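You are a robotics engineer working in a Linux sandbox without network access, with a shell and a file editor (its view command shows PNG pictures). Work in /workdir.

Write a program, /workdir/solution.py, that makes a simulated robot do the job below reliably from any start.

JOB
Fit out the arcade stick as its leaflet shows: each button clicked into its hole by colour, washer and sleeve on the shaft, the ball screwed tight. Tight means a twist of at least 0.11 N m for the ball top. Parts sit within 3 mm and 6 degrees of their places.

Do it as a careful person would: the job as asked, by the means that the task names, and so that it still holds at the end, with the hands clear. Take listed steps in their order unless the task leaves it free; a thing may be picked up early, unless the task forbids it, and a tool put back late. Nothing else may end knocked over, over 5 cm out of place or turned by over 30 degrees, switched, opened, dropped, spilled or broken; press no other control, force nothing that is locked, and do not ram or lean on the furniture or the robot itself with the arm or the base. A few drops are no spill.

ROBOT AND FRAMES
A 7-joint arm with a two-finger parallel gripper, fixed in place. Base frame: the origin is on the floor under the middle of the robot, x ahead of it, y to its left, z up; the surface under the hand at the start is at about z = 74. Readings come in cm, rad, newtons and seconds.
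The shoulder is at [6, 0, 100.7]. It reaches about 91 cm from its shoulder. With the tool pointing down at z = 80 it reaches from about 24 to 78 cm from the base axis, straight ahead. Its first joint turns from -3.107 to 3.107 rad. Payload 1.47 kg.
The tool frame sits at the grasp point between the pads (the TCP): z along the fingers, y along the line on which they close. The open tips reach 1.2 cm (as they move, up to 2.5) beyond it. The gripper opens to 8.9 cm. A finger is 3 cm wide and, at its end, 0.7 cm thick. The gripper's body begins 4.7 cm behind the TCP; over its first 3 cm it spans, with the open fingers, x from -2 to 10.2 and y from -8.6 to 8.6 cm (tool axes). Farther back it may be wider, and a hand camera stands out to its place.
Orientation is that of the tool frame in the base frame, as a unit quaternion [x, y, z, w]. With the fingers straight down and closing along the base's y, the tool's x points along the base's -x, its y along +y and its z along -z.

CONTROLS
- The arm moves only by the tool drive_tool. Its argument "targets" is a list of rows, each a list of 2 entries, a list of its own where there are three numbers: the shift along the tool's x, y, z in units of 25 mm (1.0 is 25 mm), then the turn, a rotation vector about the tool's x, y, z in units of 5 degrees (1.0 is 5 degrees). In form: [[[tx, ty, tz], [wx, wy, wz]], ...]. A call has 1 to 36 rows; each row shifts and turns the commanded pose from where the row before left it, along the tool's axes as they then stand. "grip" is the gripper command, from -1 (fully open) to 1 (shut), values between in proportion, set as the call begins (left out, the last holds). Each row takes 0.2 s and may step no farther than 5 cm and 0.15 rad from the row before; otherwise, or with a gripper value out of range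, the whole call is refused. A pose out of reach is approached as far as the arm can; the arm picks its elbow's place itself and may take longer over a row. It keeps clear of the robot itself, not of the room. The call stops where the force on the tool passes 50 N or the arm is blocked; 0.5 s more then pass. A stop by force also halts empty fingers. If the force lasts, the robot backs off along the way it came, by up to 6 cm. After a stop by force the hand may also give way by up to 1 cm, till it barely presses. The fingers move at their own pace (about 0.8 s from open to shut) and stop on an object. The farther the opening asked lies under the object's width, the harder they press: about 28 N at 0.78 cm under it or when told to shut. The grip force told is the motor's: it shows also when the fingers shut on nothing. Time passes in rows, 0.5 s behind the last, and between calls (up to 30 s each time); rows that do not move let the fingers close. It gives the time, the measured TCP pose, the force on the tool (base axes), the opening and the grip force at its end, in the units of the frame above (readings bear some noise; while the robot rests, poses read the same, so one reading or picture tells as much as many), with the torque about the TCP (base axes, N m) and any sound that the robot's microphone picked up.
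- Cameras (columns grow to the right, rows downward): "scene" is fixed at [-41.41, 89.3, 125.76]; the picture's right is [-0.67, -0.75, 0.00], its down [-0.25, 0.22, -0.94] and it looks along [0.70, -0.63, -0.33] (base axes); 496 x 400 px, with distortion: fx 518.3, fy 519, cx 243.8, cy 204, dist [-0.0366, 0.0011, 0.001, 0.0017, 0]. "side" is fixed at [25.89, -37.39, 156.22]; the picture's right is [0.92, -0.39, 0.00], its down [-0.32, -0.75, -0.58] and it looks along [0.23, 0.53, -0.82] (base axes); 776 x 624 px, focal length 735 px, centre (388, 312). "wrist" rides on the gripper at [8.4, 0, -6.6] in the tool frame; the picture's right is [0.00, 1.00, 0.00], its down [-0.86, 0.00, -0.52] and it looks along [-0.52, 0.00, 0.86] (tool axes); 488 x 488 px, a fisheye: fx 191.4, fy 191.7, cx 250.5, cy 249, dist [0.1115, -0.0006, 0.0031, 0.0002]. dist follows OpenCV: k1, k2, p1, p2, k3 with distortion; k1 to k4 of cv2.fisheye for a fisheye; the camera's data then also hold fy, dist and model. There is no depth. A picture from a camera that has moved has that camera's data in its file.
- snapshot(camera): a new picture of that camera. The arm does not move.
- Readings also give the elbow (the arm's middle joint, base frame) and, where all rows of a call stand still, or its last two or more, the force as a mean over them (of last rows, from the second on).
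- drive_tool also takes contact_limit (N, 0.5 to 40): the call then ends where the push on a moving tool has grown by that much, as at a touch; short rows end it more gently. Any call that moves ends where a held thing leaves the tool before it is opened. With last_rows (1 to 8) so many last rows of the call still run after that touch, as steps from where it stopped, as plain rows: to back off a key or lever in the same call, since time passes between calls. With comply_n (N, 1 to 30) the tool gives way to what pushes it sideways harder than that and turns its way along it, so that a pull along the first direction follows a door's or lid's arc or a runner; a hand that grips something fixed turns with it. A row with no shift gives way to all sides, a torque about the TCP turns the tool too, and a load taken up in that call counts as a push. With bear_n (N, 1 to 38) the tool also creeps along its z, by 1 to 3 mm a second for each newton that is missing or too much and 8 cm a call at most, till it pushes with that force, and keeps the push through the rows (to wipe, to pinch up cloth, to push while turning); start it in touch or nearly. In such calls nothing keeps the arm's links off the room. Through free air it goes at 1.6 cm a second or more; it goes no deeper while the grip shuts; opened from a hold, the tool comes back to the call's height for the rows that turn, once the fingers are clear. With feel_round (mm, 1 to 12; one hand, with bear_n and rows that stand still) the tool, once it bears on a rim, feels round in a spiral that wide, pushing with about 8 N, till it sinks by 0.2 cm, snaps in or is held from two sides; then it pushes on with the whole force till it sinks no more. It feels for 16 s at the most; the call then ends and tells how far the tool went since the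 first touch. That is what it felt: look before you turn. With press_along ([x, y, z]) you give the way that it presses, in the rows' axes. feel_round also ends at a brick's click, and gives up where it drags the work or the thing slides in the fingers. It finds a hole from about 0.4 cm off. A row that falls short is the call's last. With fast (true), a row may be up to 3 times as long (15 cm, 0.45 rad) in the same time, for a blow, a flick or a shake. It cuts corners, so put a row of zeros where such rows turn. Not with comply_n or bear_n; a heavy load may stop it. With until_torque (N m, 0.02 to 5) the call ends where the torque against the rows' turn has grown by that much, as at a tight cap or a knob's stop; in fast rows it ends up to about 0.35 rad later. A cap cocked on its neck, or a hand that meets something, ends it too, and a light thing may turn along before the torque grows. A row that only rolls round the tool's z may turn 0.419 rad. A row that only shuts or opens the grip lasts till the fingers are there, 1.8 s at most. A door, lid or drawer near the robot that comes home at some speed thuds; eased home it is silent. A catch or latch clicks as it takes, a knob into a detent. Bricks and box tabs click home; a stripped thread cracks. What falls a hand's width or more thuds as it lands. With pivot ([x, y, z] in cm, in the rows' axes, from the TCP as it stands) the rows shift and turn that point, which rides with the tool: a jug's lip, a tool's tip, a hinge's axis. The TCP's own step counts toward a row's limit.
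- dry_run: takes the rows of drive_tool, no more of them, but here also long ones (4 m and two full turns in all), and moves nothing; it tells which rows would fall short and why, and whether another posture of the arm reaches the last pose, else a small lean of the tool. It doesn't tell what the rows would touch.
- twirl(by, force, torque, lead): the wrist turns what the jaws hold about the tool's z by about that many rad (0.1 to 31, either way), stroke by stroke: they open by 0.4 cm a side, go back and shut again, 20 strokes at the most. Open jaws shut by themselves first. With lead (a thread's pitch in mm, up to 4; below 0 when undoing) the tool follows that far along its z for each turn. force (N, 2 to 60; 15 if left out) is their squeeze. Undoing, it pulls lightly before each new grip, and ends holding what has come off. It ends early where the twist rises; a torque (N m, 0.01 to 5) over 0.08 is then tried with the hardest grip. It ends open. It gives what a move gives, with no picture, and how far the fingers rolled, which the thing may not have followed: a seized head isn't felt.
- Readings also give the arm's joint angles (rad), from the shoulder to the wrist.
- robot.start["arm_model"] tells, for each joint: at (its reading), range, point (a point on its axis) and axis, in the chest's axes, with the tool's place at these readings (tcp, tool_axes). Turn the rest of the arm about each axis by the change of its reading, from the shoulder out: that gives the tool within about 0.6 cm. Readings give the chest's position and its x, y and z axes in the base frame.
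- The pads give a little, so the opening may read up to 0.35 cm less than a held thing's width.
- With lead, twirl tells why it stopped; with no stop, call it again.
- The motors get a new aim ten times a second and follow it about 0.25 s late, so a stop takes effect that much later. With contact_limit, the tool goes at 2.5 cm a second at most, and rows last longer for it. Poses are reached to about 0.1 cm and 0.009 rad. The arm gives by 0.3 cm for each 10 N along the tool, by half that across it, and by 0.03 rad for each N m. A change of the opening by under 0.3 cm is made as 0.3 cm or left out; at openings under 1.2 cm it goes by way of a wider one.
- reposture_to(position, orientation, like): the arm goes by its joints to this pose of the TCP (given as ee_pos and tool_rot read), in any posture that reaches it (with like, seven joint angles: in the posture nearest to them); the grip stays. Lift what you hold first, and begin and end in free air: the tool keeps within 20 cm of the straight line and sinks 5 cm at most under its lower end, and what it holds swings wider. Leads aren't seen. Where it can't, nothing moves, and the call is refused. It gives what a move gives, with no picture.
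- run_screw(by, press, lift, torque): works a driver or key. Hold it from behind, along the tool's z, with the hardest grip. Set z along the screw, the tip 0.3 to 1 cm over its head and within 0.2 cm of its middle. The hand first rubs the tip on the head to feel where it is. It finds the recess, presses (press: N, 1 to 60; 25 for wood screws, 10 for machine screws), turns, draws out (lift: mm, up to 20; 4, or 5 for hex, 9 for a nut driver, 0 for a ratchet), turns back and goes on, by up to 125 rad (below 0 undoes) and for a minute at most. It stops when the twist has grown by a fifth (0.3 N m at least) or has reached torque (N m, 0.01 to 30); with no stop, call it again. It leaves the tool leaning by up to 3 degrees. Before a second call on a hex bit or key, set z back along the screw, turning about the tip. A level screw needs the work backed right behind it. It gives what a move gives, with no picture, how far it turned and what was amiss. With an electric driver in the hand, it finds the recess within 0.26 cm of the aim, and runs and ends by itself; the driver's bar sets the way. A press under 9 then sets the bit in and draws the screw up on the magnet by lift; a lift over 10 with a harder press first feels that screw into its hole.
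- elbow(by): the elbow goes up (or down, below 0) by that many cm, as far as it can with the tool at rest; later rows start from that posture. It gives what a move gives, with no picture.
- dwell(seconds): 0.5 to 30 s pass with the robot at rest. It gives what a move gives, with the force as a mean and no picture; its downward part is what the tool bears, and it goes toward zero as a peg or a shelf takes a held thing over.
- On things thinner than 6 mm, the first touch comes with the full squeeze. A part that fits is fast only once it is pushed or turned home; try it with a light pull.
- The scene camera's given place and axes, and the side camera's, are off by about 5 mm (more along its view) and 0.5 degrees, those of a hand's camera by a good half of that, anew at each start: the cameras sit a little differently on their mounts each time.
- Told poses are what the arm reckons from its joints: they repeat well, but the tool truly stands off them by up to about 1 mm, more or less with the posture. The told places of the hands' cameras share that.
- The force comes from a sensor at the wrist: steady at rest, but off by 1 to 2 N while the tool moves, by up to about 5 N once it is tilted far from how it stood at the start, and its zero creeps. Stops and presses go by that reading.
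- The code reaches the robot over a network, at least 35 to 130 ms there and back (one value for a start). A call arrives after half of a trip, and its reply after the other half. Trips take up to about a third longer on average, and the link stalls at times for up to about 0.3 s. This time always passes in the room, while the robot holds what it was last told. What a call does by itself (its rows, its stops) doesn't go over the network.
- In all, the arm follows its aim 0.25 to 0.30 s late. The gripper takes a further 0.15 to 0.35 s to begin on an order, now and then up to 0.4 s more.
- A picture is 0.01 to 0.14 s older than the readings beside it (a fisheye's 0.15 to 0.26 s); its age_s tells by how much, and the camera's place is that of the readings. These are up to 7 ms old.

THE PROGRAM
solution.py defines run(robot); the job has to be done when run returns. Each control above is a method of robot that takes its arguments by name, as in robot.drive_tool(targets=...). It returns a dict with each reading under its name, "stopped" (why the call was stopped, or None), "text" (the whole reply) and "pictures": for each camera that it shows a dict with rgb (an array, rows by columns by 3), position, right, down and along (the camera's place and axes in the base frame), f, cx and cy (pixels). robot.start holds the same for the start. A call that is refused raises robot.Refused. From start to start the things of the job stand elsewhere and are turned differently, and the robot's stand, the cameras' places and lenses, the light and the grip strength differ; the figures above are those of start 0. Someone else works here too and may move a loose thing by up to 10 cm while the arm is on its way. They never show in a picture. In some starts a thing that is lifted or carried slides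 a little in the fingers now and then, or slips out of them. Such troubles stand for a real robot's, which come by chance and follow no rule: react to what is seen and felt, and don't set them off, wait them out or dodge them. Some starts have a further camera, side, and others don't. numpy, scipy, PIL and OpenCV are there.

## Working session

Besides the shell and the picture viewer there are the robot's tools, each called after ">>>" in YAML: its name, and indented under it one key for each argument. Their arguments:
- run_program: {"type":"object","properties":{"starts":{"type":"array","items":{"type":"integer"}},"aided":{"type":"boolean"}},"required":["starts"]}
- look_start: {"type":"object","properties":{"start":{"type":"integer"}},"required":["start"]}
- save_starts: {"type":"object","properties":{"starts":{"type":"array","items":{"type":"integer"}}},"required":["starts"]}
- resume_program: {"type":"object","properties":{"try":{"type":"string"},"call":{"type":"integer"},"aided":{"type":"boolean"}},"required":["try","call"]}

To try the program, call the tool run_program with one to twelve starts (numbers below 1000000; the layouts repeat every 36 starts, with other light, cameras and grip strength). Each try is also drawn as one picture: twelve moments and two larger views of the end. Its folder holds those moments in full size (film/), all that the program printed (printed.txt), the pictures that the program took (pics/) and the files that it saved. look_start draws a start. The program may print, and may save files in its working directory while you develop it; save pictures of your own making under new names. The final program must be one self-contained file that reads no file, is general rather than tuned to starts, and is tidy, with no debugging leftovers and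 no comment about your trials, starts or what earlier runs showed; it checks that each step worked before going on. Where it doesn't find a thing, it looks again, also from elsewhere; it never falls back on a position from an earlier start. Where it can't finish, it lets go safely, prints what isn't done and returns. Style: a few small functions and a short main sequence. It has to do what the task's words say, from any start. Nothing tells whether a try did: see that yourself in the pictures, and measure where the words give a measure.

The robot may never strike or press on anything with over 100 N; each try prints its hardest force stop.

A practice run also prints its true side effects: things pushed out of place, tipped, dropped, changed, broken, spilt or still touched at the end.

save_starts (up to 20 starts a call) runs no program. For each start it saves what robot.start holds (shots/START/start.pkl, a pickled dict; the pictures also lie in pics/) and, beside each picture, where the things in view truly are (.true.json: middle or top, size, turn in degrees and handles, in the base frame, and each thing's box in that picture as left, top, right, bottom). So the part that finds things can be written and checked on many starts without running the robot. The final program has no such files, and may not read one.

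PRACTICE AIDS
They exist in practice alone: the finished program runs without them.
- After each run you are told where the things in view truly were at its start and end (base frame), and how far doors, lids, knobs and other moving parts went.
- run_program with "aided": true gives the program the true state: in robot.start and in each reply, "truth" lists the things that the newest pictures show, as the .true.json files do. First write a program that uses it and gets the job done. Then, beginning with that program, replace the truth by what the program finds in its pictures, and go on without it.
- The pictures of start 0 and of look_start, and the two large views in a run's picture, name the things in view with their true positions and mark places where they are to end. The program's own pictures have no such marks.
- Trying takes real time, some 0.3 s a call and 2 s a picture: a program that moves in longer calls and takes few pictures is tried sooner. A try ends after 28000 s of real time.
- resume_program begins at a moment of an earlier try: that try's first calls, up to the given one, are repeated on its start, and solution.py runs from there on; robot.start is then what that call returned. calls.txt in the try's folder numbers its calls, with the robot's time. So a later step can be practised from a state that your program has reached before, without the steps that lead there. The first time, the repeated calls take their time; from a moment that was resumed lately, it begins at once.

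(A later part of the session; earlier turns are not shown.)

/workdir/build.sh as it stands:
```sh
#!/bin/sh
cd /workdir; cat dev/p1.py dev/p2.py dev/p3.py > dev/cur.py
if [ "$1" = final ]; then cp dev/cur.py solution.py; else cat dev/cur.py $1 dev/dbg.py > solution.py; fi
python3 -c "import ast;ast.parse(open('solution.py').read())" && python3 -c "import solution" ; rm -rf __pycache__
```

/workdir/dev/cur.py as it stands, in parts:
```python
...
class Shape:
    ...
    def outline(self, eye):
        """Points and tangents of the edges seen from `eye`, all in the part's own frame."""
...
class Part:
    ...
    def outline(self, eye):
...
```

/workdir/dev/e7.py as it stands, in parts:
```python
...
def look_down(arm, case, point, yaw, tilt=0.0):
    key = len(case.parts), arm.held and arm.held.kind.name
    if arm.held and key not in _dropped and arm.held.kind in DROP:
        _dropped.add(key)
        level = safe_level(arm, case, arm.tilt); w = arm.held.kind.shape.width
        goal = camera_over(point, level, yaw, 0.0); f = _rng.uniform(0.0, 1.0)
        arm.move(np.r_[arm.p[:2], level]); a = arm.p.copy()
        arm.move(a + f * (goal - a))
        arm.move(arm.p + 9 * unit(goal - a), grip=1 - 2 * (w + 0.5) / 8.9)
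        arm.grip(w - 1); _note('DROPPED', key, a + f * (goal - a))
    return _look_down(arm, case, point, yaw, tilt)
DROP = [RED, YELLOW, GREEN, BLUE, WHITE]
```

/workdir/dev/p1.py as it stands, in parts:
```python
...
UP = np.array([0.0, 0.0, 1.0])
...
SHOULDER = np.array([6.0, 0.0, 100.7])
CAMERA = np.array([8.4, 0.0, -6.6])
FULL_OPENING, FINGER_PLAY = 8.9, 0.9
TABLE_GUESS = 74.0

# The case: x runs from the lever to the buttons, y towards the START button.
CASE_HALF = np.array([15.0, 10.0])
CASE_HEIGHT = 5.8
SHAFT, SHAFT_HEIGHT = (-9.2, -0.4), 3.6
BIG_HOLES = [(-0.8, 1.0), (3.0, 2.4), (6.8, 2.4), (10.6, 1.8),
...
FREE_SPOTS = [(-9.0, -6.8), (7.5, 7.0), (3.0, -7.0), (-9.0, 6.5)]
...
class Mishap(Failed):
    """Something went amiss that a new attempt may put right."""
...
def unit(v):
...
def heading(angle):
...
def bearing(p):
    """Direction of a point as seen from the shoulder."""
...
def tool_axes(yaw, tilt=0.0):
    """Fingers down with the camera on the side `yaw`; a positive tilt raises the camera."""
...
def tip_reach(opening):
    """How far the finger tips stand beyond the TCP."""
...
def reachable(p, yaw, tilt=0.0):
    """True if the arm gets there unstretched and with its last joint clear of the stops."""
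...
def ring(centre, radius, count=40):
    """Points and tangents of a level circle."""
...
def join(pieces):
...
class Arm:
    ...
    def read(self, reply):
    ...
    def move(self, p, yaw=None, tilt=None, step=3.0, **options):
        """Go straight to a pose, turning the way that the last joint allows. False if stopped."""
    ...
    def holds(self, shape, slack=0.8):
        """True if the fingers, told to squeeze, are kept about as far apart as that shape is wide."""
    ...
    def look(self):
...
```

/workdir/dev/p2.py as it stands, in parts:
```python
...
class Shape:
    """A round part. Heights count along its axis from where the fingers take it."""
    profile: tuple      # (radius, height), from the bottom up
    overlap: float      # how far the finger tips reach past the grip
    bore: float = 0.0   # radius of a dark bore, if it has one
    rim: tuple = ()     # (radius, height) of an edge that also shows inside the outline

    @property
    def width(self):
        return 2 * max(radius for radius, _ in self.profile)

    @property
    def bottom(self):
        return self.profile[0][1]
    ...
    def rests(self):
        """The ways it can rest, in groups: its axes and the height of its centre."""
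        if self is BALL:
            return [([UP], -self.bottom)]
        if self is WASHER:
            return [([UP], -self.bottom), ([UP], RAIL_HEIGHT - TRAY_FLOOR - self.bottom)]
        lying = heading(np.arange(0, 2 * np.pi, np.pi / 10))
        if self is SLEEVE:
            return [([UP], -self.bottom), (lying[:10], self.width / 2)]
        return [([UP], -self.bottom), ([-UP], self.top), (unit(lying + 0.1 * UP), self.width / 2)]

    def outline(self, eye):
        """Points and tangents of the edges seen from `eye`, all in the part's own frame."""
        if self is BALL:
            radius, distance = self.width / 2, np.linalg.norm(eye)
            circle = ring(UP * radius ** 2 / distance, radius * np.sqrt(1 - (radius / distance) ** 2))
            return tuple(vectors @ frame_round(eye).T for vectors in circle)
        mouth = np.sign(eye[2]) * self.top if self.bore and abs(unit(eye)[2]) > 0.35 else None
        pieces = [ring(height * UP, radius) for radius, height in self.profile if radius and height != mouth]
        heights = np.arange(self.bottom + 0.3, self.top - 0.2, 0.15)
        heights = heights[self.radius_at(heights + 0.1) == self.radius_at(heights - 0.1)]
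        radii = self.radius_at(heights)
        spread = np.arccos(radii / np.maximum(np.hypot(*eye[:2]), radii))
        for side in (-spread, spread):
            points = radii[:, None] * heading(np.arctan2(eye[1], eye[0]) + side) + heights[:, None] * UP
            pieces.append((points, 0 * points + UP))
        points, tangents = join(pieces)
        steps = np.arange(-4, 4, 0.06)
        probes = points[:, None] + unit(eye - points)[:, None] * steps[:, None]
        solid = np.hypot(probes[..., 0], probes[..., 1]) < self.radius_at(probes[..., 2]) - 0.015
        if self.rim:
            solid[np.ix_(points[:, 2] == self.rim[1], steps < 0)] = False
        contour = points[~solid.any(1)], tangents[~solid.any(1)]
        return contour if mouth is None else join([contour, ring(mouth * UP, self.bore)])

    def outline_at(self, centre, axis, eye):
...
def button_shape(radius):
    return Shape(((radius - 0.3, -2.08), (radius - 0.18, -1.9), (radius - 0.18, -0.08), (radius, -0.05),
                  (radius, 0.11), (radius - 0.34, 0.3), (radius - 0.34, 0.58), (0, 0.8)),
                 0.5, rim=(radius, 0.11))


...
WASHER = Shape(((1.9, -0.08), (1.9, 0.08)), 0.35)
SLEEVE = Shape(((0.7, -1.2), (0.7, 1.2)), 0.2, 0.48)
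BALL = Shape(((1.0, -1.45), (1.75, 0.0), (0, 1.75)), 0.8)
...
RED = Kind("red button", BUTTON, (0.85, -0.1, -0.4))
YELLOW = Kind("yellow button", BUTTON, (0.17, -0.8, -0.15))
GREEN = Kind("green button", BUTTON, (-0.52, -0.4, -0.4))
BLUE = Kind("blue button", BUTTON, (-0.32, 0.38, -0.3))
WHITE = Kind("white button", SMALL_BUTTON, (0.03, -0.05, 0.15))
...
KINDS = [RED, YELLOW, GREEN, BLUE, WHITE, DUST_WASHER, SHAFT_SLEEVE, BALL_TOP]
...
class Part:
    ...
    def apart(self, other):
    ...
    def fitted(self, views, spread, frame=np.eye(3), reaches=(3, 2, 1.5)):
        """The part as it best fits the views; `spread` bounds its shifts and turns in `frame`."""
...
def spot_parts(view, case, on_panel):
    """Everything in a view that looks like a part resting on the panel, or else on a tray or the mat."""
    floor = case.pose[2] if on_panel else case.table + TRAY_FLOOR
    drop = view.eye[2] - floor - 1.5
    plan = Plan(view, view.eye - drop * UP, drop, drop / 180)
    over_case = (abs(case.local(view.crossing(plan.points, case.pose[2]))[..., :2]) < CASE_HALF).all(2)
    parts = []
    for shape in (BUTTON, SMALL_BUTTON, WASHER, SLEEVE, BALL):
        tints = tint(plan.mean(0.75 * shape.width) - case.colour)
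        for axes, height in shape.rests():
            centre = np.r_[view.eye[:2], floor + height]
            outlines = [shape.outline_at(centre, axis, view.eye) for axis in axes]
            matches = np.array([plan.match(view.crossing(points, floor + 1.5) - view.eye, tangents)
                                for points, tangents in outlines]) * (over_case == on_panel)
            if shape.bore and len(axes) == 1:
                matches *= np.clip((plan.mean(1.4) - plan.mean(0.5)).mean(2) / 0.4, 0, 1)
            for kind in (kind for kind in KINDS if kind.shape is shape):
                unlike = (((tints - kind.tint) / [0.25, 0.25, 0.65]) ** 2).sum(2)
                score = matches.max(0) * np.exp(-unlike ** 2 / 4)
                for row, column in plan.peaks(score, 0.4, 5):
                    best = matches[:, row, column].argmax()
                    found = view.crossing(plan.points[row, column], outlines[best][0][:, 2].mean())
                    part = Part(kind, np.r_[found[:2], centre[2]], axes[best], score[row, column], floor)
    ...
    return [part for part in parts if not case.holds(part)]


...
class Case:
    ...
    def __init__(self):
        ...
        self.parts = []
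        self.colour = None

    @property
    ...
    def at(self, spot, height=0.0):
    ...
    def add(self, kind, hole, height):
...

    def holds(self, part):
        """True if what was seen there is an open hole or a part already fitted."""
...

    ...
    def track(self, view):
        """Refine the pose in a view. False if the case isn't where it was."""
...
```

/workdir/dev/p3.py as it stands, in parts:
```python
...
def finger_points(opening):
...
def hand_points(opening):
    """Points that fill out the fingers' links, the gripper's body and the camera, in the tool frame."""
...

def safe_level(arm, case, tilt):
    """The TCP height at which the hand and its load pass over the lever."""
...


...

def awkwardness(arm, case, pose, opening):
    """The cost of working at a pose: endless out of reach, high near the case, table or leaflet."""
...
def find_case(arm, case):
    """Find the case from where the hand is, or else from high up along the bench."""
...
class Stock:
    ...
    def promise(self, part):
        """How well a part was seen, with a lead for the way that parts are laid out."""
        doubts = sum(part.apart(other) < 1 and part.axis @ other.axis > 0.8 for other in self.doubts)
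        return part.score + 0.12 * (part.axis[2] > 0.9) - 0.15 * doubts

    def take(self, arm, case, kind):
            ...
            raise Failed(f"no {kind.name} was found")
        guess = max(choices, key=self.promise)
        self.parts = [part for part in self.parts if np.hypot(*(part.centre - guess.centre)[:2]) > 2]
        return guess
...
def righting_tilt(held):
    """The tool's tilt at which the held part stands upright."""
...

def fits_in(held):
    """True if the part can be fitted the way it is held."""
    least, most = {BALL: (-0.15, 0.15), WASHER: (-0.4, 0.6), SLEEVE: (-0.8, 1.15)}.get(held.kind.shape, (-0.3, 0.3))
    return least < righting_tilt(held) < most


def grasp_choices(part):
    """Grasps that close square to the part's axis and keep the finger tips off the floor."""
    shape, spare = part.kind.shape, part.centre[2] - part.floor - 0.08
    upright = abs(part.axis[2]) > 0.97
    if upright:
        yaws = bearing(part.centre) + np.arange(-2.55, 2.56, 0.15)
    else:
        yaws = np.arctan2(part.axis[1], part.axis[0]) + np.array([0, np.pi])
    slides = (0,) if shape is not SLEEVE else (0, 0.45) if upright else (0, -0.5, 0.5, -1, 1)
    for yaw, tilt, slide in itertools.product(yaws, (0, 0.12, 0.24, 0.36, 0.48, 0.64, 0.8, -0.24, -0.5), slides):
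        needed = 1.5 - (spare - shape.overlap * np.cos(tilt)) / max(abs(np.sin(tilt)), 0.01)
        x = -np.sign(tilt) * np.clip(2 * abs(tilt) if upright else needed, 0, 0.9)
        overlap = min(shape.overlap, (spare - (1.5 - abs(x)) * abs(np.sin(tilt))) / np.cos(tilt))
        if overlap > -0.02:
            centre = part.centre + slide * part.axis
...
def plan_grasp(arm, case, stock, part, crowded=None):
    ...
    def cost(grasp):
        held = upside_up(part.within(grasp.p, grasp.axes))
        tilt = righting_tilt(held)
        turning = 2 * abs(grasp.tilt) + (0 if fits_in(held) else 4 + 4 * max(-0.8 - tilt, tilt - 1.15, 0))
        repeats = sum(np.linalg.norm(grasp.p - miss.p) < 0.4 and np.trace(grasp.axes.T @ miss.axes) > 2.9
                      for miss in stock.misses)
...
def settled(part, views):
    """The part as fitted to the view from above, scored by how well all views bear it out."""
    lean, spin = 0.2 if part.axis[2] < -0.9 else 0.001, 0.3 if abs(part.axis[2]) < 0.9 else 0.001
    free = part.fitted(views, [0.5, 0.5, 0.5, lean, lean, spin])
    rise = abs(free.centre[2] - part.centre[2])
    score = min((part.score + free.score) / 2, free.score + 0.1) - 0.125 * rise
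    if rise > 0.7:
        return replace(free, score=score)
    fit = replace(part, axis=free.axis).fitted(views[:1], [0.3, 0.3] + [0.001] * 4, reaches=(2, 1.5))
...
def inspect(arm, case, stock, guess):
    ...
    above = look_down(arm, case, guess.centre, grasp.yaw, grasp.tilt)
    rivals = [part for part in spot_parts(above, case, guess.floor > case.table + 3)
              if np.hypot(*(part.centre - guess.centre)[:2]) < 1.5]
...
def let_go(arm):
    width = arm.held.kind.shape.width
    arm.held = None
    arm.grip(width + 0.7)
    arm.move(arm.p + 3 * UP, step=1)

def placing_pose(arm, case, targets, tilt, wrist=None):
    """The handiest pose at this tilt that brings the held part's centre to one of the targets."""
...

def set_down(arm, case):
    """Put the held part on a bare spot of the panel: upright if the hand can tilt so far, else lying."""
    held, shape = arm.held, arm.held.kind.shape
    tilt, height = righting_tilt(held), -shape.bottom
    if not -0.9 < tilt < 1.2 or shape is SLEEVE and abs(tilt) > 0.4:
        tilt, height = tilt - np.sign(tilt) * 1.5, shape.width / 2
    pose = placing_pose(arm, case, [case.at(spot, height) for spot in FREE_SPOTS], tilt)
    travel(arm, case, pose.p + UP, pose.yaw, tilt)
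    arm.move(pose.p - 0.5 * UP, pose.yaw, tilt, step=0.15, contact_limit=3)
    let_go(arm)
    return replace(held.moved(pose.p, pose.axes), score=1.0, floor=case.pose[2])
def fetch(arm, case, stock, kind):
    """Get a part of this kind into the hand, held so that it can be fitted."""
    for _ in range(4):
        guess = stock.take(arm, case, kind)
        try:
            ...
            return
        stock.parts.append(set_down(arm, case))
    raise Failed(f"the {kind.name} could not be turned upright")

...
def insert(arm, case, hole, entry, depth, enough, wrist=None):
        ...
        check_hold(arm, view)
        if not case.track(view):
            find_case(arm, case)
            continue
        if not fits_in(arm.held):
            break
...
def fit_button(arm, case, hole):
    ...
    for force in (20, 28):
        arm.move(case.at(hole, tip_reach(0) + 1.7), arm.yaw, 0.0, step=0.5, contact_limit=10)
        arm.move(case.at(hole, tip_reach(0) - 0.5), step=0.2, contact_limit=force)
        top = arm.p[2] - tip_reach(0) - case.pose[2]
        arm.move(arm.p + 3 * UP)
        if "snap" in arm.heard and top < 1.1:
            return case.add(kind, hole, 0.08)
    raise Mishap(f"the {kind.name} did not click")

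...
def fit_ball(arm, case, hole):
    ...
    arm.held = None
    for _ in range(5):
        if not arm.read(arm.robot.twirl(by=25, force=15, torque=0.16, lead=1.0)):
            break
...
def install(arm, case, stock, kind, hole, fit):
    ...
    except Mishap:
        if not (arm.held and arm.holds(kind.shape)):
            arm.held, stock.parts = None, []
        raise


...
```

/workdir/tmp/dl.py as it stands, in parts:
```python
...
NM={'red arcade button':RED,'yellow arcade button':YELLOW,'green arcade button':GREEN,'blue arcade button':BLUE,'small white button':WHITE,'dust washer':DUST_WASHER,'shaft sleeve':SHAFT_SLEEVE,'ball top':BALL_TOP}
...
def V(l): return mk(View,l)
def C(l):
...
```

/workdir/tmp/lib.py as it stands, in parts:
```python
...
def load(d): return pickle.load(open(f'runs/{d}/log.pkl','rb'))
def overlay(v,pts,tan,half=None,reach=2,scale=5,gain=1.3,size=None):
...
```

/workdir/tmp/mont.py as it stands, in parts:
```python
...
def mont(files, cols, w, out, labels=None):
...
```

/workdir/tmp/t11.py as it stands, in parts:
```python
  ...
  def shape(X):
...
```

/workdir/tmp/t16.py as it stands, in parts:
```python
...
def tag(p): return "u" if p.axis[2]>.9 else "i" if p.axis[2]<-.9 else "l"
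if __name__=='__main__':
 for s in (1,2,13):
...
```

View /workdir/tmp/o.png

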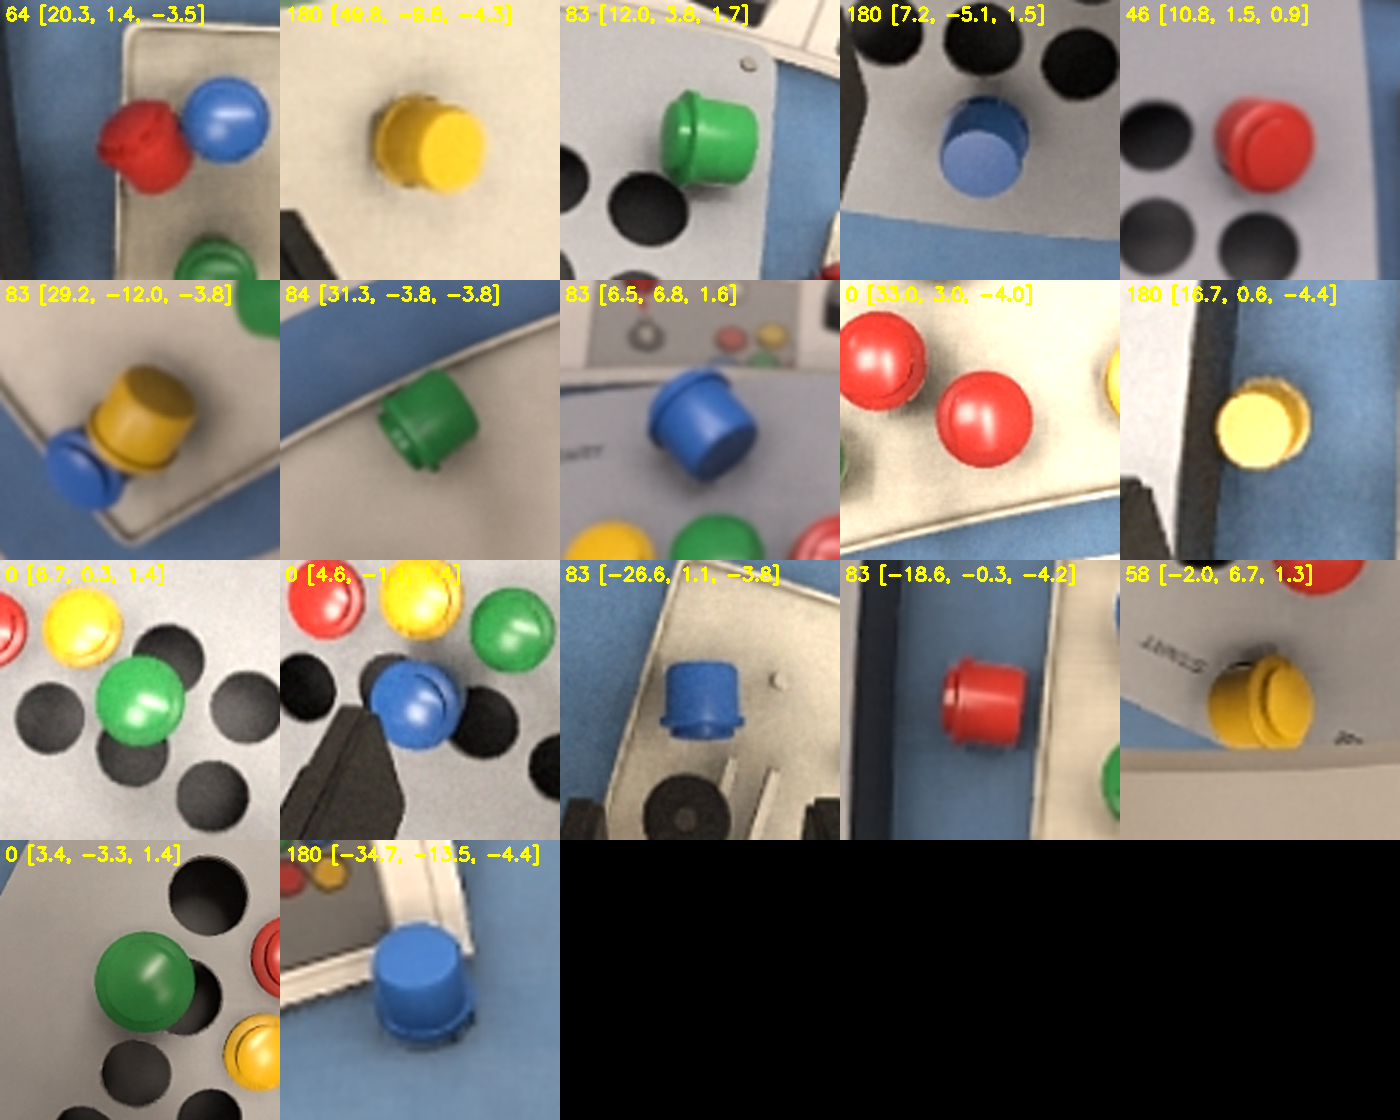

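```bash
cd /workdir && python3 - <<'E'
p='/workdir/dev/p3.py'; s=open(p).read()
def rep(a,b):
    global s
    assert a in s,a
    s=s.replace(a,b)
rep(s[s.index("def safe_level("):s.index("def awkwardness(")],'''def safe_level(arm, case, goal, tilt):
    """The TCP height at which the hand clears the case on its way to a goal; loads are carried low."""
    points = np.vstack([finger_points(arm.opening), hand_points(arm.opening)])
    sink = max(-(points @ tool_axes(0.0, t)[2]).min() for t in (0.0, tilt, arm.tilt))
    hang = max(-arm.held.kind.shape.bottom - 0.4, 0.4) if arm.held else 0.4
    to_lever = np.linalg.norm((np.linspace(arm.p, goal, 40) - case.at(SHAFT))[:, :2], axis=1).min()
    low = arm.held and to_lever > 5.5 and max(abs(tilt), abs(arm.tilt)) < 0.3
    return case.pose[2] + (BUTTON_HEIGHT if low else case.lever) + 0.8 + sink + hang


def travel(arm, case, p, yaw, tilt=0.0):
    """Go up, across and down to a pose."""
    level = safe_level(arm, case, p, tilt)
    done = arm.p[2] > level - 0.3 or arm.move(np.r_[arm.p[:2], level])
    done = done and arm.move(np.r_[p[:2], max(level, p[2])], yaw, tilt, step=2 if arm.held else 3)
    if not (done and (p[2] > level - 0.1 or arm.move(p, yaw, tilt, step=0.5, contact_limit=8))):
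        raise Mishap("the part slipped out" if arm.held and not arm.holds(arm.held.kind.shape) else "the way is blocked")


def camera_over(point, level, yaw, tilt):
    """The TCP position at this level that puts the camera straight above a point."""
    return np.r_[(point - tool_axes(yaw, tilt) @ CAMERA)[:2], level]


def look_down(arm, case, point, yaw, tilt=0.0):
    tilt = np.clip(tilt, 0, 0.5)
    p = camera_over(point, case.pose[2] + 8, yaw, tilt)
    while not reachable(p, yaw, tilt) and np.linalg.norm(p - SHOULDER) > 50:
        p -= heading(bearing(p))
    travel(arm, case, np.r_[p[:2], safe_level(arm, case, p, tilt)], yaw, tilt)
    return arm.look()


''')
rep("""        return part.score + 0.12 * (part.axis[2] > 0.9) - 0.15 * doubts
""","""        return part.score + 0.12 * (part.axis[2] > 0.95) - 0.15 * doubts
""")
rep('''        guess = max(choices, key=self.promise)
''','''        # A stray part on the panel would be in the way, so it goes first.
        guess = max(choices, key=lambda part: self.promise(part) + 0.3 * case.bears(part) * (part.score > 0.6))
''')
rep("spot_parts(above, case, guess.floor > case.table + 3)","spot_parts(above, case, case.bears(guess))")
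rep(s[s.index("def fits_in("):s.index("def grasp_choices(")],'''def fits_in(held):
    """True if the part can be fitted the way it is held."""
    least, most = {BALL: (-0.15, 0.15), WASHER: (-0.4, 0.6), SLEEVE: TILT_RANGE}.get(held.kind.shape, (-0.3, 0.3))
    return least < righting_tilt(held) < most


def resting_tilt(held):
    """The tool's tilt for setting the held part down, and whether it then stands or lies."""
    tilt = righting_tilt(held)
    stands = abs(tilt) < 0.4 if held.kind.shape is SLEEVE else TILT_RANGE[0] < tilt < TILT_RANGE[1]
    return tilt if stands else tilt - np.sign(tilt) * 1.5, stands


def regrasps(held):
    """How often the held part has to be set down and taken anew before it can be fitted."""
    tilt, stands = resting_tilt(held)
    return 0 if fits_in(held) else 1 if stands else 2 if TILT_RANGE[0] < tilt < TILT_RANGE[1] else 9


''')
rep("""        tilt = righting_tilt(held)
        turning = 2 * abs(grasp.tilt) + (0 if fits_in(held) else 4 + 4 * max(-0.8 - tilt, tilt - 1.15, 0))
""","""        turning = 2 * abs(grasp.tilt) + (8 if case.bears(part) else 4) * regrasps(held)
""")
rep("""    held, shape = arm.held, arm.held.kind.shape
    tilt, height = righting_tilt(held), -shape.bottom
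    if not -0.9 < tilt < 1.2 or shape is SLEEVE and abs(tilt) > 0.4:
        tilt, height = tilt - np.sign(tilt) * 1.5, shape.width / 2
    pose = placing_pose(arm, case, [case.at(spot, height) for spot in FREE_SPOTS], tilt)
    travel(arm, case, pose.p + UP, pose.yaw, tilt)
    arm.move(pose.p - 0.5 * UP, pose.yaw, tilt, step=0.15, contact_limit=3)
""","""    held, shape = arm.held, arm.held.kind.shape
    tilt, stands = resting_tilt(held)
    spots = [case.at(spot, -shape.bottom if stands else shape.width / 2) for spot in FREE_SPOTS]
    pose = placing_pose(arm, case, spots, np.clip(tilt, *TILT_RANGE))
    travel(arm, case, pose.p + UP, pose.yaw, pose.tilt)
    arm.move(pose.p - 0.5 * UP, step=0.15, contact_limit=3)
""")
rep("""    lean, spin = 0.2 if part.axis[2] < -0.9 else 0.001, 0.3 if abs(part.axis[2]) < 0.9 else 0.001
    free = part.fitted(views, [0.5, 0.5, 0.5, lean, lean, spin])
""","""    spin = 0.3 if part.axis[2] < 0.95 else 0.001
    lean = 0.001 if part.kind.shape is SLEEVE else spin
    free = part.fitted(views, [0.5, 0.5, 0.5, lean, lean, spin])
""")
rep("    if rise > 0.7:\n","    if rise > 0.7 or 0.3 < part.axis[2] < 0.95:\n")
rep("    for _ in range(4):\n        guess = stock.take","    for _ in range(5):\n        guess = stock.take")
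rep("""        if not case.track(view):
            find_case(arm, case)
            continue
""","""        if not case.track(view):
            find_case(arm, case)
            continue
""")
rep("""        if "snap" in arm.heard and top < 1.1:
            return case.add(kind, hole, 0.08)
""","""        if top < BUTTON_HEIGHT + (0.25 if "snap" in arm.heard else 0.05) and top > BUTTON_HEIGHT - 0.4:
            return case.add(kind, hole, 0.08)
        if not case.track(look_down(arm, case, case.at(hole), arm.yaw)):
            find_case(arm, case)
""")
rep("""        arm.move(case.at(hole, tip_reach(0) + 1.7), arm.yaw, 0.0, step=0.5, contact_limit=10)
""","""        if force > 20:
            travel(arm, case, case.at(hole, tip_reach(0) + 4), arm.yaw)
        arm.move(case.at(hole, tip_reach(0) + 1.7), arm.yaw, 0.0, step=0.5, contact_limit=10)
""")
rep("""        if not (arm.held and arm.holds(kind.shape)):
            arm.held, stock.parts = None, []
        raise
""","""        stock.parts = []
        if not arm.holds(kind.shape):
            arm.held = None
        raise
""")
rep("""            stock.parts.append(set_down(arm, case))
        fetch(""","""            set_down(arm, case)
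        fetch(""")
rep("""    arm.held = None
    for _ in range(5):
        if not arm.read(arm.robot.twirl""","""    arm.held, case.lever = None, SHAFT_HEIGHT + 2.9
    for _ in range(5):
        if not arm.read(arm.robot.twirl""")
open(p,'w').write(s)
p='/workdir/dev/p1.py'; s=open(p).read()
rep("CASE_HEIGHT = 5.8\n","CASE_HEIGHT, BUTTON_HEIGHT = 5.8, 0.9\n")
rep("TABLE_GUESS = 74.0\n","TILT_RANGE = (-0.87, 1.2)\nTABLE_GUESS = 74.0\n")
open(p,'w').write(s)
p='/workdir/dev/p2.py'; s=open(p).read()
rep("        self.colour = None\n","        self.lever = SHAFT_HEIGHT\n        self.colour = None\n")
rep("    def holds(self, part):","    def bears(self, part):\n        return part.floor > self.table + CASE_HEIGHT / 2\n\n    def holds(self, part):")
rep("""        return [([UP], -self.bottom), ([-UP], self.top), (unit(lying + 0.1 * UP), self.width / 2)]
""","""        return [([UP], -self.bottom), ([-UP], self.top), (unit(lying + 0.1 * UP), self.width / 2),
                (unit(lying[::2] + 0.75 * UP), self.width / 2)]
""")
open(p,'w').write(s)
p='/workdir/dev/e7.py'; s=open(p).read()
rep("""level = safe_level(arm, case, arm.tilt); w = arm.held.kind.shape.width
        goal = camera_over(point, level, yaw, 0.0);""","""level = safe_level(arm, case, camera_over(point, 0, yaw, 0.0), arm.tilt); w = arm.held.kind.shape.width
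        goal = camera_over(point, level, yaw, 0.0);""")
rep("arm.move(arm.p + 9 * unit(goal - a), grip=1 - 2 * (w + 0.5) / 8.9)","arm.move(arm.p + 7 * unit(goal - a), step=2, grip=1 - 2 * (w + 0.5) / 8.9)")
rep("DROP = [RED, YELLOW, GREEN, BLUE, WHITE]","DROP = KINDS")
open(p,'w').write(s)
E
cat > dev/e8.py <<'E'
LEAFLET_BUTTONS = []
E
./build.sh dev/e7.py; python3 - <<'E'
import sys; sys.path[:0]=['/workdir/tmp','/workdir/dev']
from dl import *
for run in ('012_start15','012_start16','012_start22'):
  L=load(run); S=[l for l in L if 'survey' in l['tag']][-6:]
  t=time.time(); sights=[spot_parts(V(l),C(l),False)+spot_parts(V(l),C(l),True) for l in S]
  parts=[]
  for f,g in itertools.combinations(sights,2):
    parts+=[replace(a,centre=(a.centre+b.centre)/2,score=(a.score+b.score)/2) for a,b in itertools.product(f,g) if a.kind is b.kind and a.apart(b)<.7 and abs(a.axis@b.axis)>.8]
  T={(t['name'],tuple(t['centre'])):t['tilt'] for l in S for t in l['truth'] if 'button' in t['name'] and 'tray' not in t['name'] and t['centre'][2]!=79.3}
  print(run,round(time.time()-t))
  for (n,c),tilt in T.items():
    P=sorted([p for p in parts if p.kind is NM[n] and np.hypot(*(p.centre-c)[:2])<2],key=lambda p:-p.score)
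    seen=[];out=[]
    for p in P:
        a=int(np.degrees(np.arccos(p.axis[2])))
        if a not in seen: seen.append(a); out.append((a,round(float(p.score),2)))
    print('  ',n[:6],c,tilt,out)
E
```

```text
012_start15 16
   red ar (48.6, 43.3, 76.2) 64 [(53, 0.68), (84, 0.65), (0, 0.61), (180, 0.58)]
   green  (43.9, 50.6, 81.4) 83 [(84, 0.59), (53, 0.57), (0, 0.54), (180, 0.54)]
   blue a (34.4, 46.9, 81.2) 180 [(180, 0.65), (0, 0.65), (53, 0.55), (84, 0.47)]
   blue a (41.6, 24.0, 75.8) 0 [(0, 0.87), (53, 0.64), (84, 0.59)]
   yellow (63.7, 15.6, 75.4) 180 [(180, 0.51)]
   small  (3.1, 62.5, 75.8) 0 [(0, 0.77)]
012_start16 16
   red ar (53.8, 0.7, 80.6) 28 [(0, 0.87), (180, 0.86), (53, 0.68)]
   yellow (41.7, -18.7, 76.0) 83 [(180, 0.71), (0, 0.7), (84, 0.66), (53, 0.66)]
   blue a (58.8, 5.4, 81.4) 83 [(84, 0.66), (0, 0.62), (53, 0.55)]
   blue a (38.5, -19.0, 75.8) 0 [(180, 0.91), (0, 0.89), (53, 0.65), (84, 0.62)]
   green  (42.3, -9.9, 76.0) 83 [(180, 0.63), (0, 0.63)]
   small  (36.4, 37.0, 75.8) 0 [(0, 0.68)]
012_start22 16
   red ar (47.3, 9.3, 75.6) 84 [(0, 0.67)]
   yellow (43.0, 25.6, 81.1) 58 []
   green  (43.7, -3.5, 75.8) 0 [(0, 0.91), (53, 0.68), (84, 0.63)]
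   blue a (67.5, -4.5, 75.4) 180 [(0, 0.64), (53, 0.54), (84, 0.48)]
   small  (36.4, 52.0, 75.8) 0 [(0, 0.77)]
```

```bash
cd /workdir && cat > tmp/t33.py <<'E'
from dl import *
def pairs(run):
  L=load(run)
  for i in range(len(L)-1):
    if L[i]['tag'][-3:]==['inspect','look_down','look'] and L[i+1]['tag'][-2:]==['inspect','look']:
      l=L[i+1]; aim=l['p']+l['axes'][:,2]*5.5
      T=[t for t in l['truth'] if t['name'] in NM and np.linalg.norm(aim-t['centre'])<3]
      if T and any(np.linalg.norm(np.subtract(t['centre'],T[0]['centre']))<.2 for t in L[i]['truth'] if 'centre' in t): yield i,L[i],l,T[0]
def cls(a): return int(np.degrees(np.arccos(np.clip(a[2],-1,1))))
if __name__=='__main__':
  ims=[];lab=[]
  for run,idx in (('012_start15',(84,87,90)),('012_start22',(84,106,109)),('011_start12',(41,))):
    for i,a,b,t in pairs(run):
      if i not in idx: continue
      c=C(a); views=[V(a),V(b)]; R=[p for p in spot_parts(views[0],c,t['centre'][2]>79) if np.hypot(*(p.centre-t['centre'])[:2])<1.5 and p.kind is NM[t['name']]]
      F=[]
      for p in R:
        s=.3 if p.axis[2]<.95 else .001
        F.append((p,p.fitted(views,[.5,.5,.5,s,s,s])))
      print(run,i,t['tilt'],[(cls(p.axis),cls(f.axis),round(float(p.score),2),round(float(f.score),2),round(float(f.centre[2]-p.centre[2]),1)) for p,f in F])
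      p,f=min(F,key=lambda x:abs(cls(x[0].axis)-t['tilt'])/100-x[1].score)
      for v in views: ims.append(overlay(v,*f.outline(v.eye),size=300)); lab.append(t['tilt'])
  mont(ims,5,300,'tmp/o.png',lab)
E
python3 tmp/t33.py
```

```text
Traceback (most recent call last):
  File "/workdir/tmp/t33.py", line 23, in <module>
    mont(ims,5,300,'tmp/o.png',lab)
    ~~~~^^^^^^^^^^^^^^^^^^^^^^^^^^^
  File "/workdir/tmp/mont.py", line 9, in mont
    H=max(i.shape[0] for i in ims)
ValueError: max() iterable argument is empty
```

View /workdir/tmp/o.png

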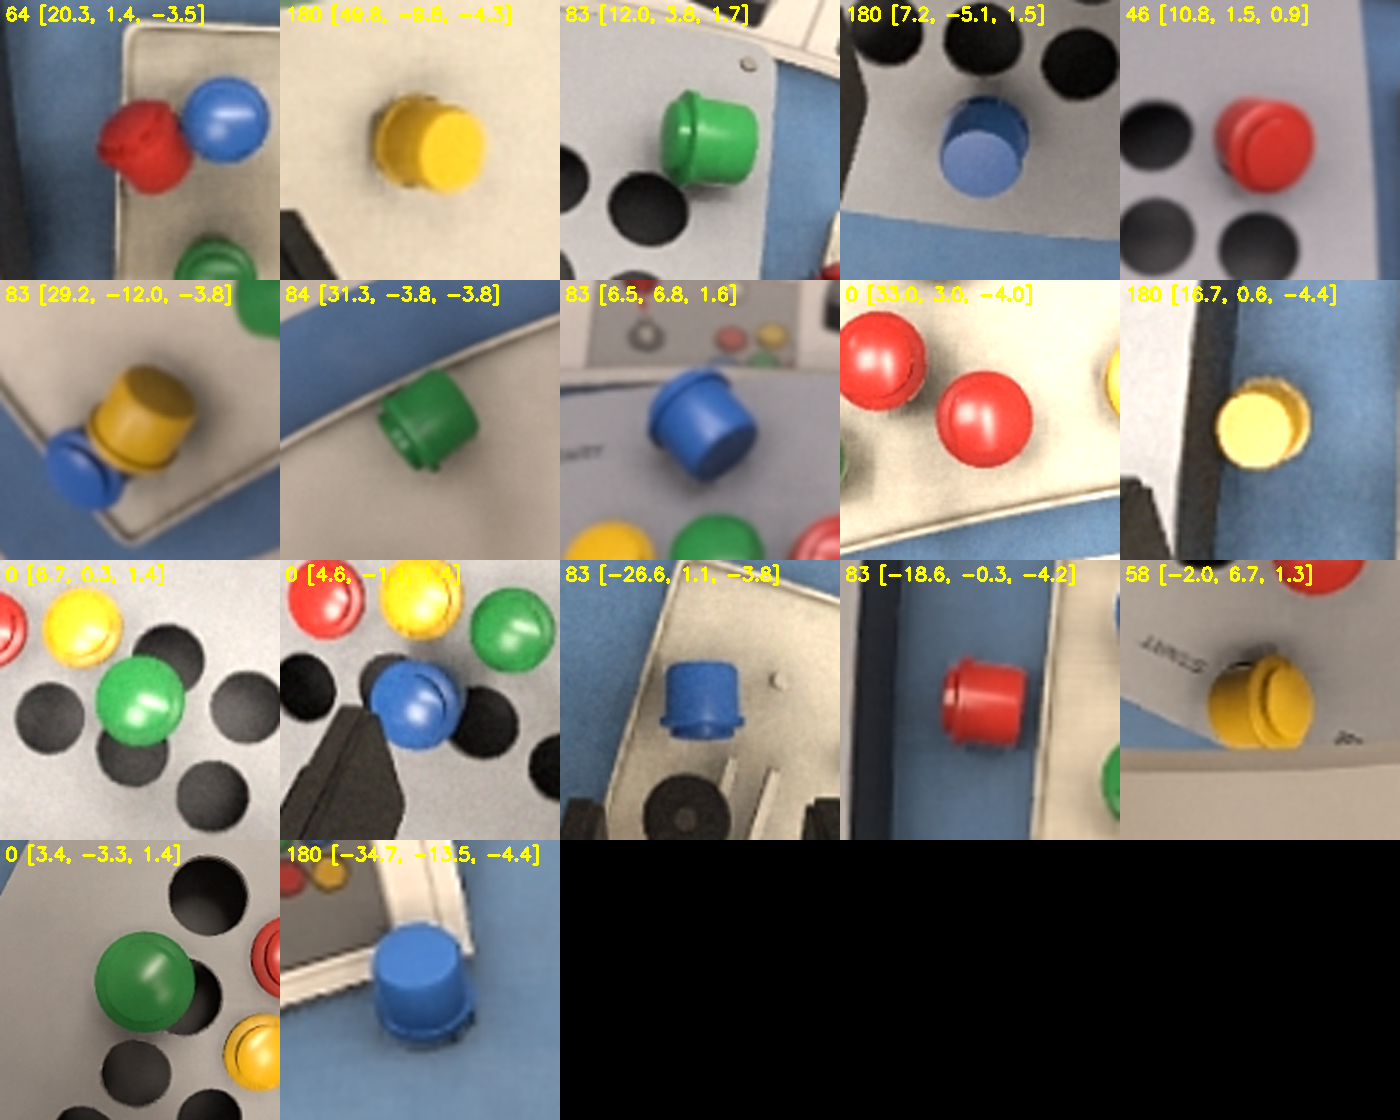

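```bash
cd /workdir && python3 - <<'E'
import sys; sys.path[:0]=['tmp']
from dl import *
L=load('012_start15'); print([(i,L[i]['tag']) for i in (84,85)], L[85]['p'], [t for t in L[85]['truth'] if 'blue' in t['name']][:2])
E
sed -i "s/L\[i\]\['tag'\]\[-3:\]==\['inspect','look_down','look'\] and L\[i+1\]\['tag'\]\[-2:\]==\['inspect','look'\]/'inspect' in L[i]['tag'] and 'look_down' in L[i]['tag'] and 'inspect' in L[i+1]['tag']/" tmp/t33.py; python3 tmp/t33.py
```

```text
[(84, ['inspect', 'look_down', 'look_down', 'look']), (85, ['install', 'fetch', 'inspect', 'look'])] [36.   47.91 85.85] [{'name': 'blue arcade button', 'centre': [34.4, 46.9, 81.2], 'size': [3.3, 3.3, 2.9], 'yaw': 40.0, 'tilt': 180, 'foot_top_z': [79.8, 82.7]}, {'name': 'blue arcade button', 'centre': [41.5, 50.0, 79.3], 'size': [3.3, 3.3, 2.9], 'yaw': -31.0, 'tilt': 0, 'foot_top_z': [77.8, 80.7]}]
012_start15 84 180 [(0, 0, 0.64, 0.57, 0.2), (180, 178, 0.91, 0.6, -0.1), (84, 76, 0.52, 0.42, 0.1), (53, 53, 0.55, 0.51, 0.1)]
012_start15 87 83 [(0, 0, 0.71, 0.44, -0.1), (180, 169, 0.65, 0.43, 0.1), (84, 81, 0.69, 0.79, 0.1), (84, 91, 0.66, 0.51, -0.1), (84, 93, 0.57, 0.34, 0.5), (53, 54, 0.56, 0.41, -0.3)]
012_start15 90 83 [(0, 0, 0.64, 0.43, 0.0), (180, 174, 0.57, 0.41, -0.0), (84, 83, 0.74, 0.81, 0.1), (84, 88, 0.58, 0.5, 0.2), (84, 93, 0.57, 0.4, 0.3), (53, 71, 0.59, 0.58, 0.2)]
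012_start22 84 180 [(0, 0, 0.6, 0.43, -0.1), (180, 173, 0.73, 0.29, 0.3), (84, 69, 0.47, 0.43, 0.1), (84, 76, 0.47, 0.36, 0.4), (53, 45, 0.52, 0.49, 0.3)]
012_start22 106 180 [(0, 0, 0.7, 0.51, 0.2), (180, 176, 0.75, 0.46, 0.0), (84, 83, 0.47, 0.45, -0.2), (84, 75, 0.46, 0.51, -0.1), (84, 80, 0.44, 0.49, -0.1), (53, 59, 0.54, 0.41, -0.3), (53, 58, 0.53, 0.55, 0.1)]
012_start22 109 83 [(0, 0, 0.57, 0.34, 0.3), (180, 174, 0.56, 0.31, 0.0), (84, 83, 0.69, 0.66, 0.0), (84, 88, 0.56, 0.44, -0.0), (84, 85, 0.54, 0.42, 0.6), (53, 54, 0.5, 0.43, 0.3)]
```

View /workdir/tmp/o.png

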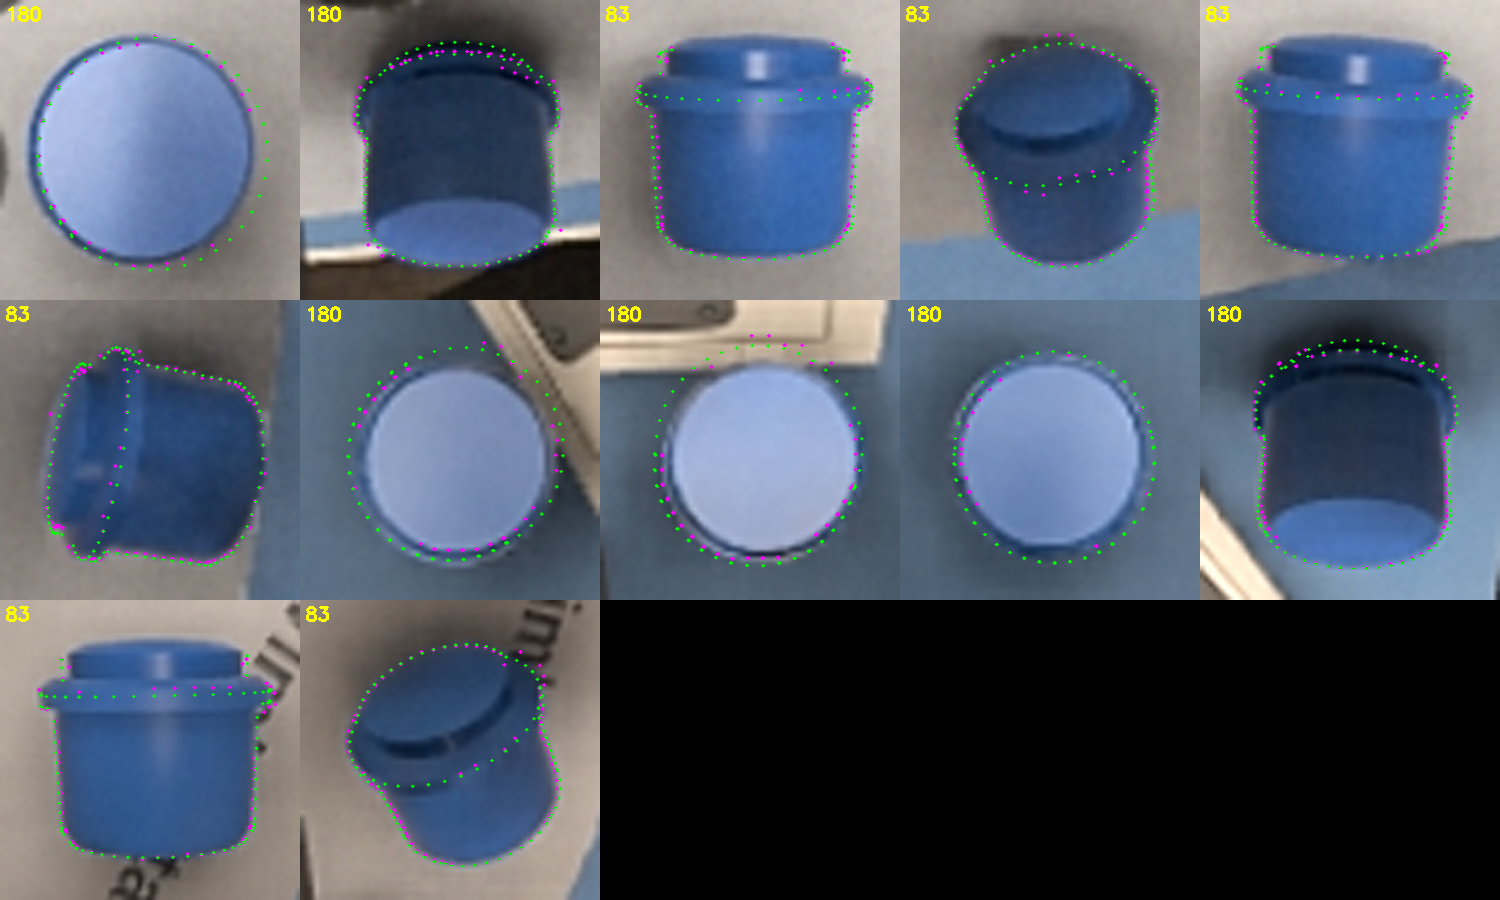

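```bash
cd /workdir && python3 - <<'E'
p='/workdir/dev/p2.py'; s=open(p).read()
def rep(a,b):
    global s
    assert a in s,a
    s=s.replace(a,b)
rep("    bore: float = 0.0   # radius of a dark bore, if it has one\n","    ends: tuple = ()    # (radius, height) of circles that stand out on an end turned to the eye\n")
rep("""        mouth = np.sign(eye[2]) * self.top if self.bore and abs(unit(eye)[2]) > 0.35 else None
        pieces = [ring(height * UP, radius) for radius, height in self.profile if radius and height != mouth]
""","""        ends = [(radius, height) for radius, height in self.ends if np.sign(height) * unit(eye)[2] > 0.35]
        pieces = [ring(height * UP, radius) for radius, height in self.profile
                  if all(abs(height - end) > 0.2 for _, end in ends)]
""")
rep("""        contour = points[~solid.any(1)], tangents[~solid.any(1)]
        return contour if mouth is None else join([contour, ring(mouth * UP, self.bore)])
""","""        contour = points[~solid.any(1)], tangents[~solid.any(1)]
        return join([contour] + [ring(height * UP, radius) for radius, height in ends])
""")
rep("""(radius - 0.34, 0.58), (0, 0.8)),
                 0.5, rim=(radius, 0.11))""","""(radius - 0.34, 0.58), (radius / 2, 0.76)),
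                 0.5, ((radius - 0.3, -2.08),), (radius, 0.11))""")
rep("SLEEVE = Shape(((0.7, -1.2), (0.7, 1.2)), 0.2, 0.48)","SLEEVE = Shape(((0.7, -1.2), (0.7, 1.2)), 0.2, ((0.48, -1.2), (0.48, 1.2)))")
rep("            if shape.bore and len(axes) == 1:\n","            if shape is SLEEVE and len(axes) == 1:  # a standing sleeve shows its dark bore\n")
open(p,'w').write(s)
E
./build.sh dev/e7.py; nproc; cat > tmp/t34.py <<'E'
from t33 import *
from multiprocessing import Pool
def job(run):
  out=[]
  for i,a,b,t in pairs(run):
      c=C(a); views=[V(a),V(b)]; R=[p for p in spot_parts(views[0],c,t['centre'][2]>79) if np.hypot(*(p.centre-t['centre'])[:2])<1.5]
      H=[]
      for p in R:
        s=.3 if p.axis[2]<.95 else .001; ln=.001 if p.kind.shape is SLEEVE else s
        f=p.fitted(views,[.5,.5,.5,ln,ln,s]); g=p.fitted(views,[.5,.5,.5,.2,.2,.001]) if p.axis[2]>.95 and p.kind.shape is not BALL else f
        H.append((p.kind.name,cls(p.axis),cls(f.axis),float(p.score),float(f.score),float(f.centre[2]-p.centre[2]),cls(g.axis),float(g.score),float(g.centre[2]-p.centre[2])))
      out.append((run,i,NM[t['name']].name,t['tilt'],H))
  return out
if __name__=='__main__':
  runs=[d[5:] for k in sys.argv[1:] for d in sorted(glob.glob(f'runs/{k}*'))]
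  D=sum(Pool(4).map(job,runs),[]); pickle.dump(D,open('tmp/hyp.pkl','wb')); print(len(D))
E
OMP_NUM_THREADS=1 python3 tmp/t34.py 010 011 012; cat > tmp/t35.py <<'E'
import pickle,numpy as np,collections
D=pickle.load(open('tmp/hyp.pkl','rb'))
for w in (.5,.25,0):
  M=collections.defaultdict(list)
  for run,i,k,tilt,H in D:
    sc=lambda h:w*h[3]+(1-w)*h[4]-.125*abs(h[5])
    ok=lambda h:h[0]==k and abs(h[2]-tilt)<22 and (tilt>5 or h[1]==0)
    T=[sc(h) for h in H if ok(h)]; F=[sc(h) for h in H if not ok(h)]
    M[k.split()[1] if k[0]!='w' else 'white','up' if tilt<5 else 'inv' if tilt>170 else 'ly'].append((max(T,default=0),max(T,default=0)-max(F,default=0)))
  print('w',w)
  for k,v in sorted(M.items()): v=np.array(v); print('  ',k,len(v),'true',np.sort(v[:,0])[:4].round(2),'margin',np.sort(v[:,1])[:5].round(2))
print('free lean',sorted([(h[6],round(h[8],1),h[0][:3]) for _,_,k,tilt,H in D for h in H if h[0]==k and tilt<5 and h[1]==0],reverse=True)[:14])
E
python3 tmp/t35.py
```

```text
2
158
w 0.5
   ('button', 'inv') 4 true [0.57 0.64 0.74 0.82] margin [0.05 0.07 0.16 0.23]
   ('button', 'ly') 10 true [0.71 0.72 0.72 0.75] margin [0.2  0.21 0.21 0.23 0.24]
   ('button', 'up') 103 true [0.32 0.53 0.66 0.68] margin [-0.16 -0.04  0.07  0.07  0.07]
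   ('sleeve', 'ly') 3 true [0.56 0.81 0.92] margin [0.15 0.33 0.51]
   ('sleeve', 'up') 9 true [0.71 0.76 0.79 0.8 ] margin [0.3  0.3  0.31 0.37 0.37]
   ('top', 'up') 12 true [0.79 0.85 0.85 0.85] margin [0.08 0.11 0.13 0.15 0.17]
   ('washer', 'up') 10 true [0.79 0.81 0.85 0.86] margin [0.31 0.35 0.36 0.41 0.41]
   ('white', 'up') 7 true [0.7  0.76 0.79 0.82] margin [0.11 0.12 0.18 0.22 0.23]
w 0.25
   ('button', 'inv') 4 true [0.51 0.58 0.72 0.78] margin [0.04 0.05 0.17 0.21]
   ('button', 'ly') 10 true [0.73 0.73 0.75 0.76] margin [0.25 0.26 0.27 0.28 0.3 ]
   ('button', 'up') 103 true [0.29 0.51 0.71 0.71] margin [-0.15 -0.01  0.11  0.11  0.11]
   ('sleeve', 'ly') 3 true [0.51 0.76 0.92] margin [0.1  0.28 0.53]
   ('sleeve', 'up') 9 true [0.65 0.69 0.71 0.73] margin [0.18 0.22 0.26 0.34 0.36]
   ('top', 'up') 12 true [0.7 0.8 0.8 0.8] margin [0.08 0.14 0.14 0.17 0.2 ]
   ('washer', 'up') 10 true [0.83 0.85 0.87 0.88] margin [0.3  0.34 0.38 0.41 0.46]
   ('white', 'up') 7 true [0.66 0.72 0.77 0.78] margin [0.09 0.12 0.15 0.24 0.25]
w 0
   ('button', 'inv') 4 true [0.46 0.52 0.71 0.74] margin [-0.03  0.03  0.18  0.19]
   ('button', 'ly') 10 true [0.68 0.75 0.77 0.77] margin [0.27 0.3  0.31 0.32 0.32]
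   ('button', 'up') 103 true [0.25 0.49 0.64 0.64] margin [-0.16 -0.01  0.11  0.12  0.13]
   ('sleeve', 'ly') 3 true [0.45 0.71 0.93] margin [0.05 0.24 0.55]
   ('sleeve', 'up') 9 true [0.59 0.62 0.63 0.66] margin [0.05 0.14 0.21 0.31 0.35]
   ('top', 'up') 12 true [0.62 0.75 0.75 0.75] margin [0.07 0.15 0.16 0.19 0.22]
   ('washer', 'up') 10 true [0.87 0.88 0.9  0.91] margin [0.29 0.33 0.39 0.41 0.47]
   ('white', 'up') 7 true [0.63 0.68 0.74 0.74] margin [0.07 0.09 0.12 0.24 0.24]
free lean [(15, -0.1, 'yel'), (8, 0.1, 'yel'), (6, 0.1, 'whi'), (6, 0.1, 'gre'), (5, 0.1, 'blu'), (5, 0.0, 'whi'), (4, 0.2, 'red'), (4, 0.1, 'blu'), (3, 0.2, 'yel'), (3, 0.1, 'whi'), (3, 0.1, 'sha'), (3, 0.1, 'red'), (3, 0.1, 'gre'), (3, 0.1, 'blu')]
```

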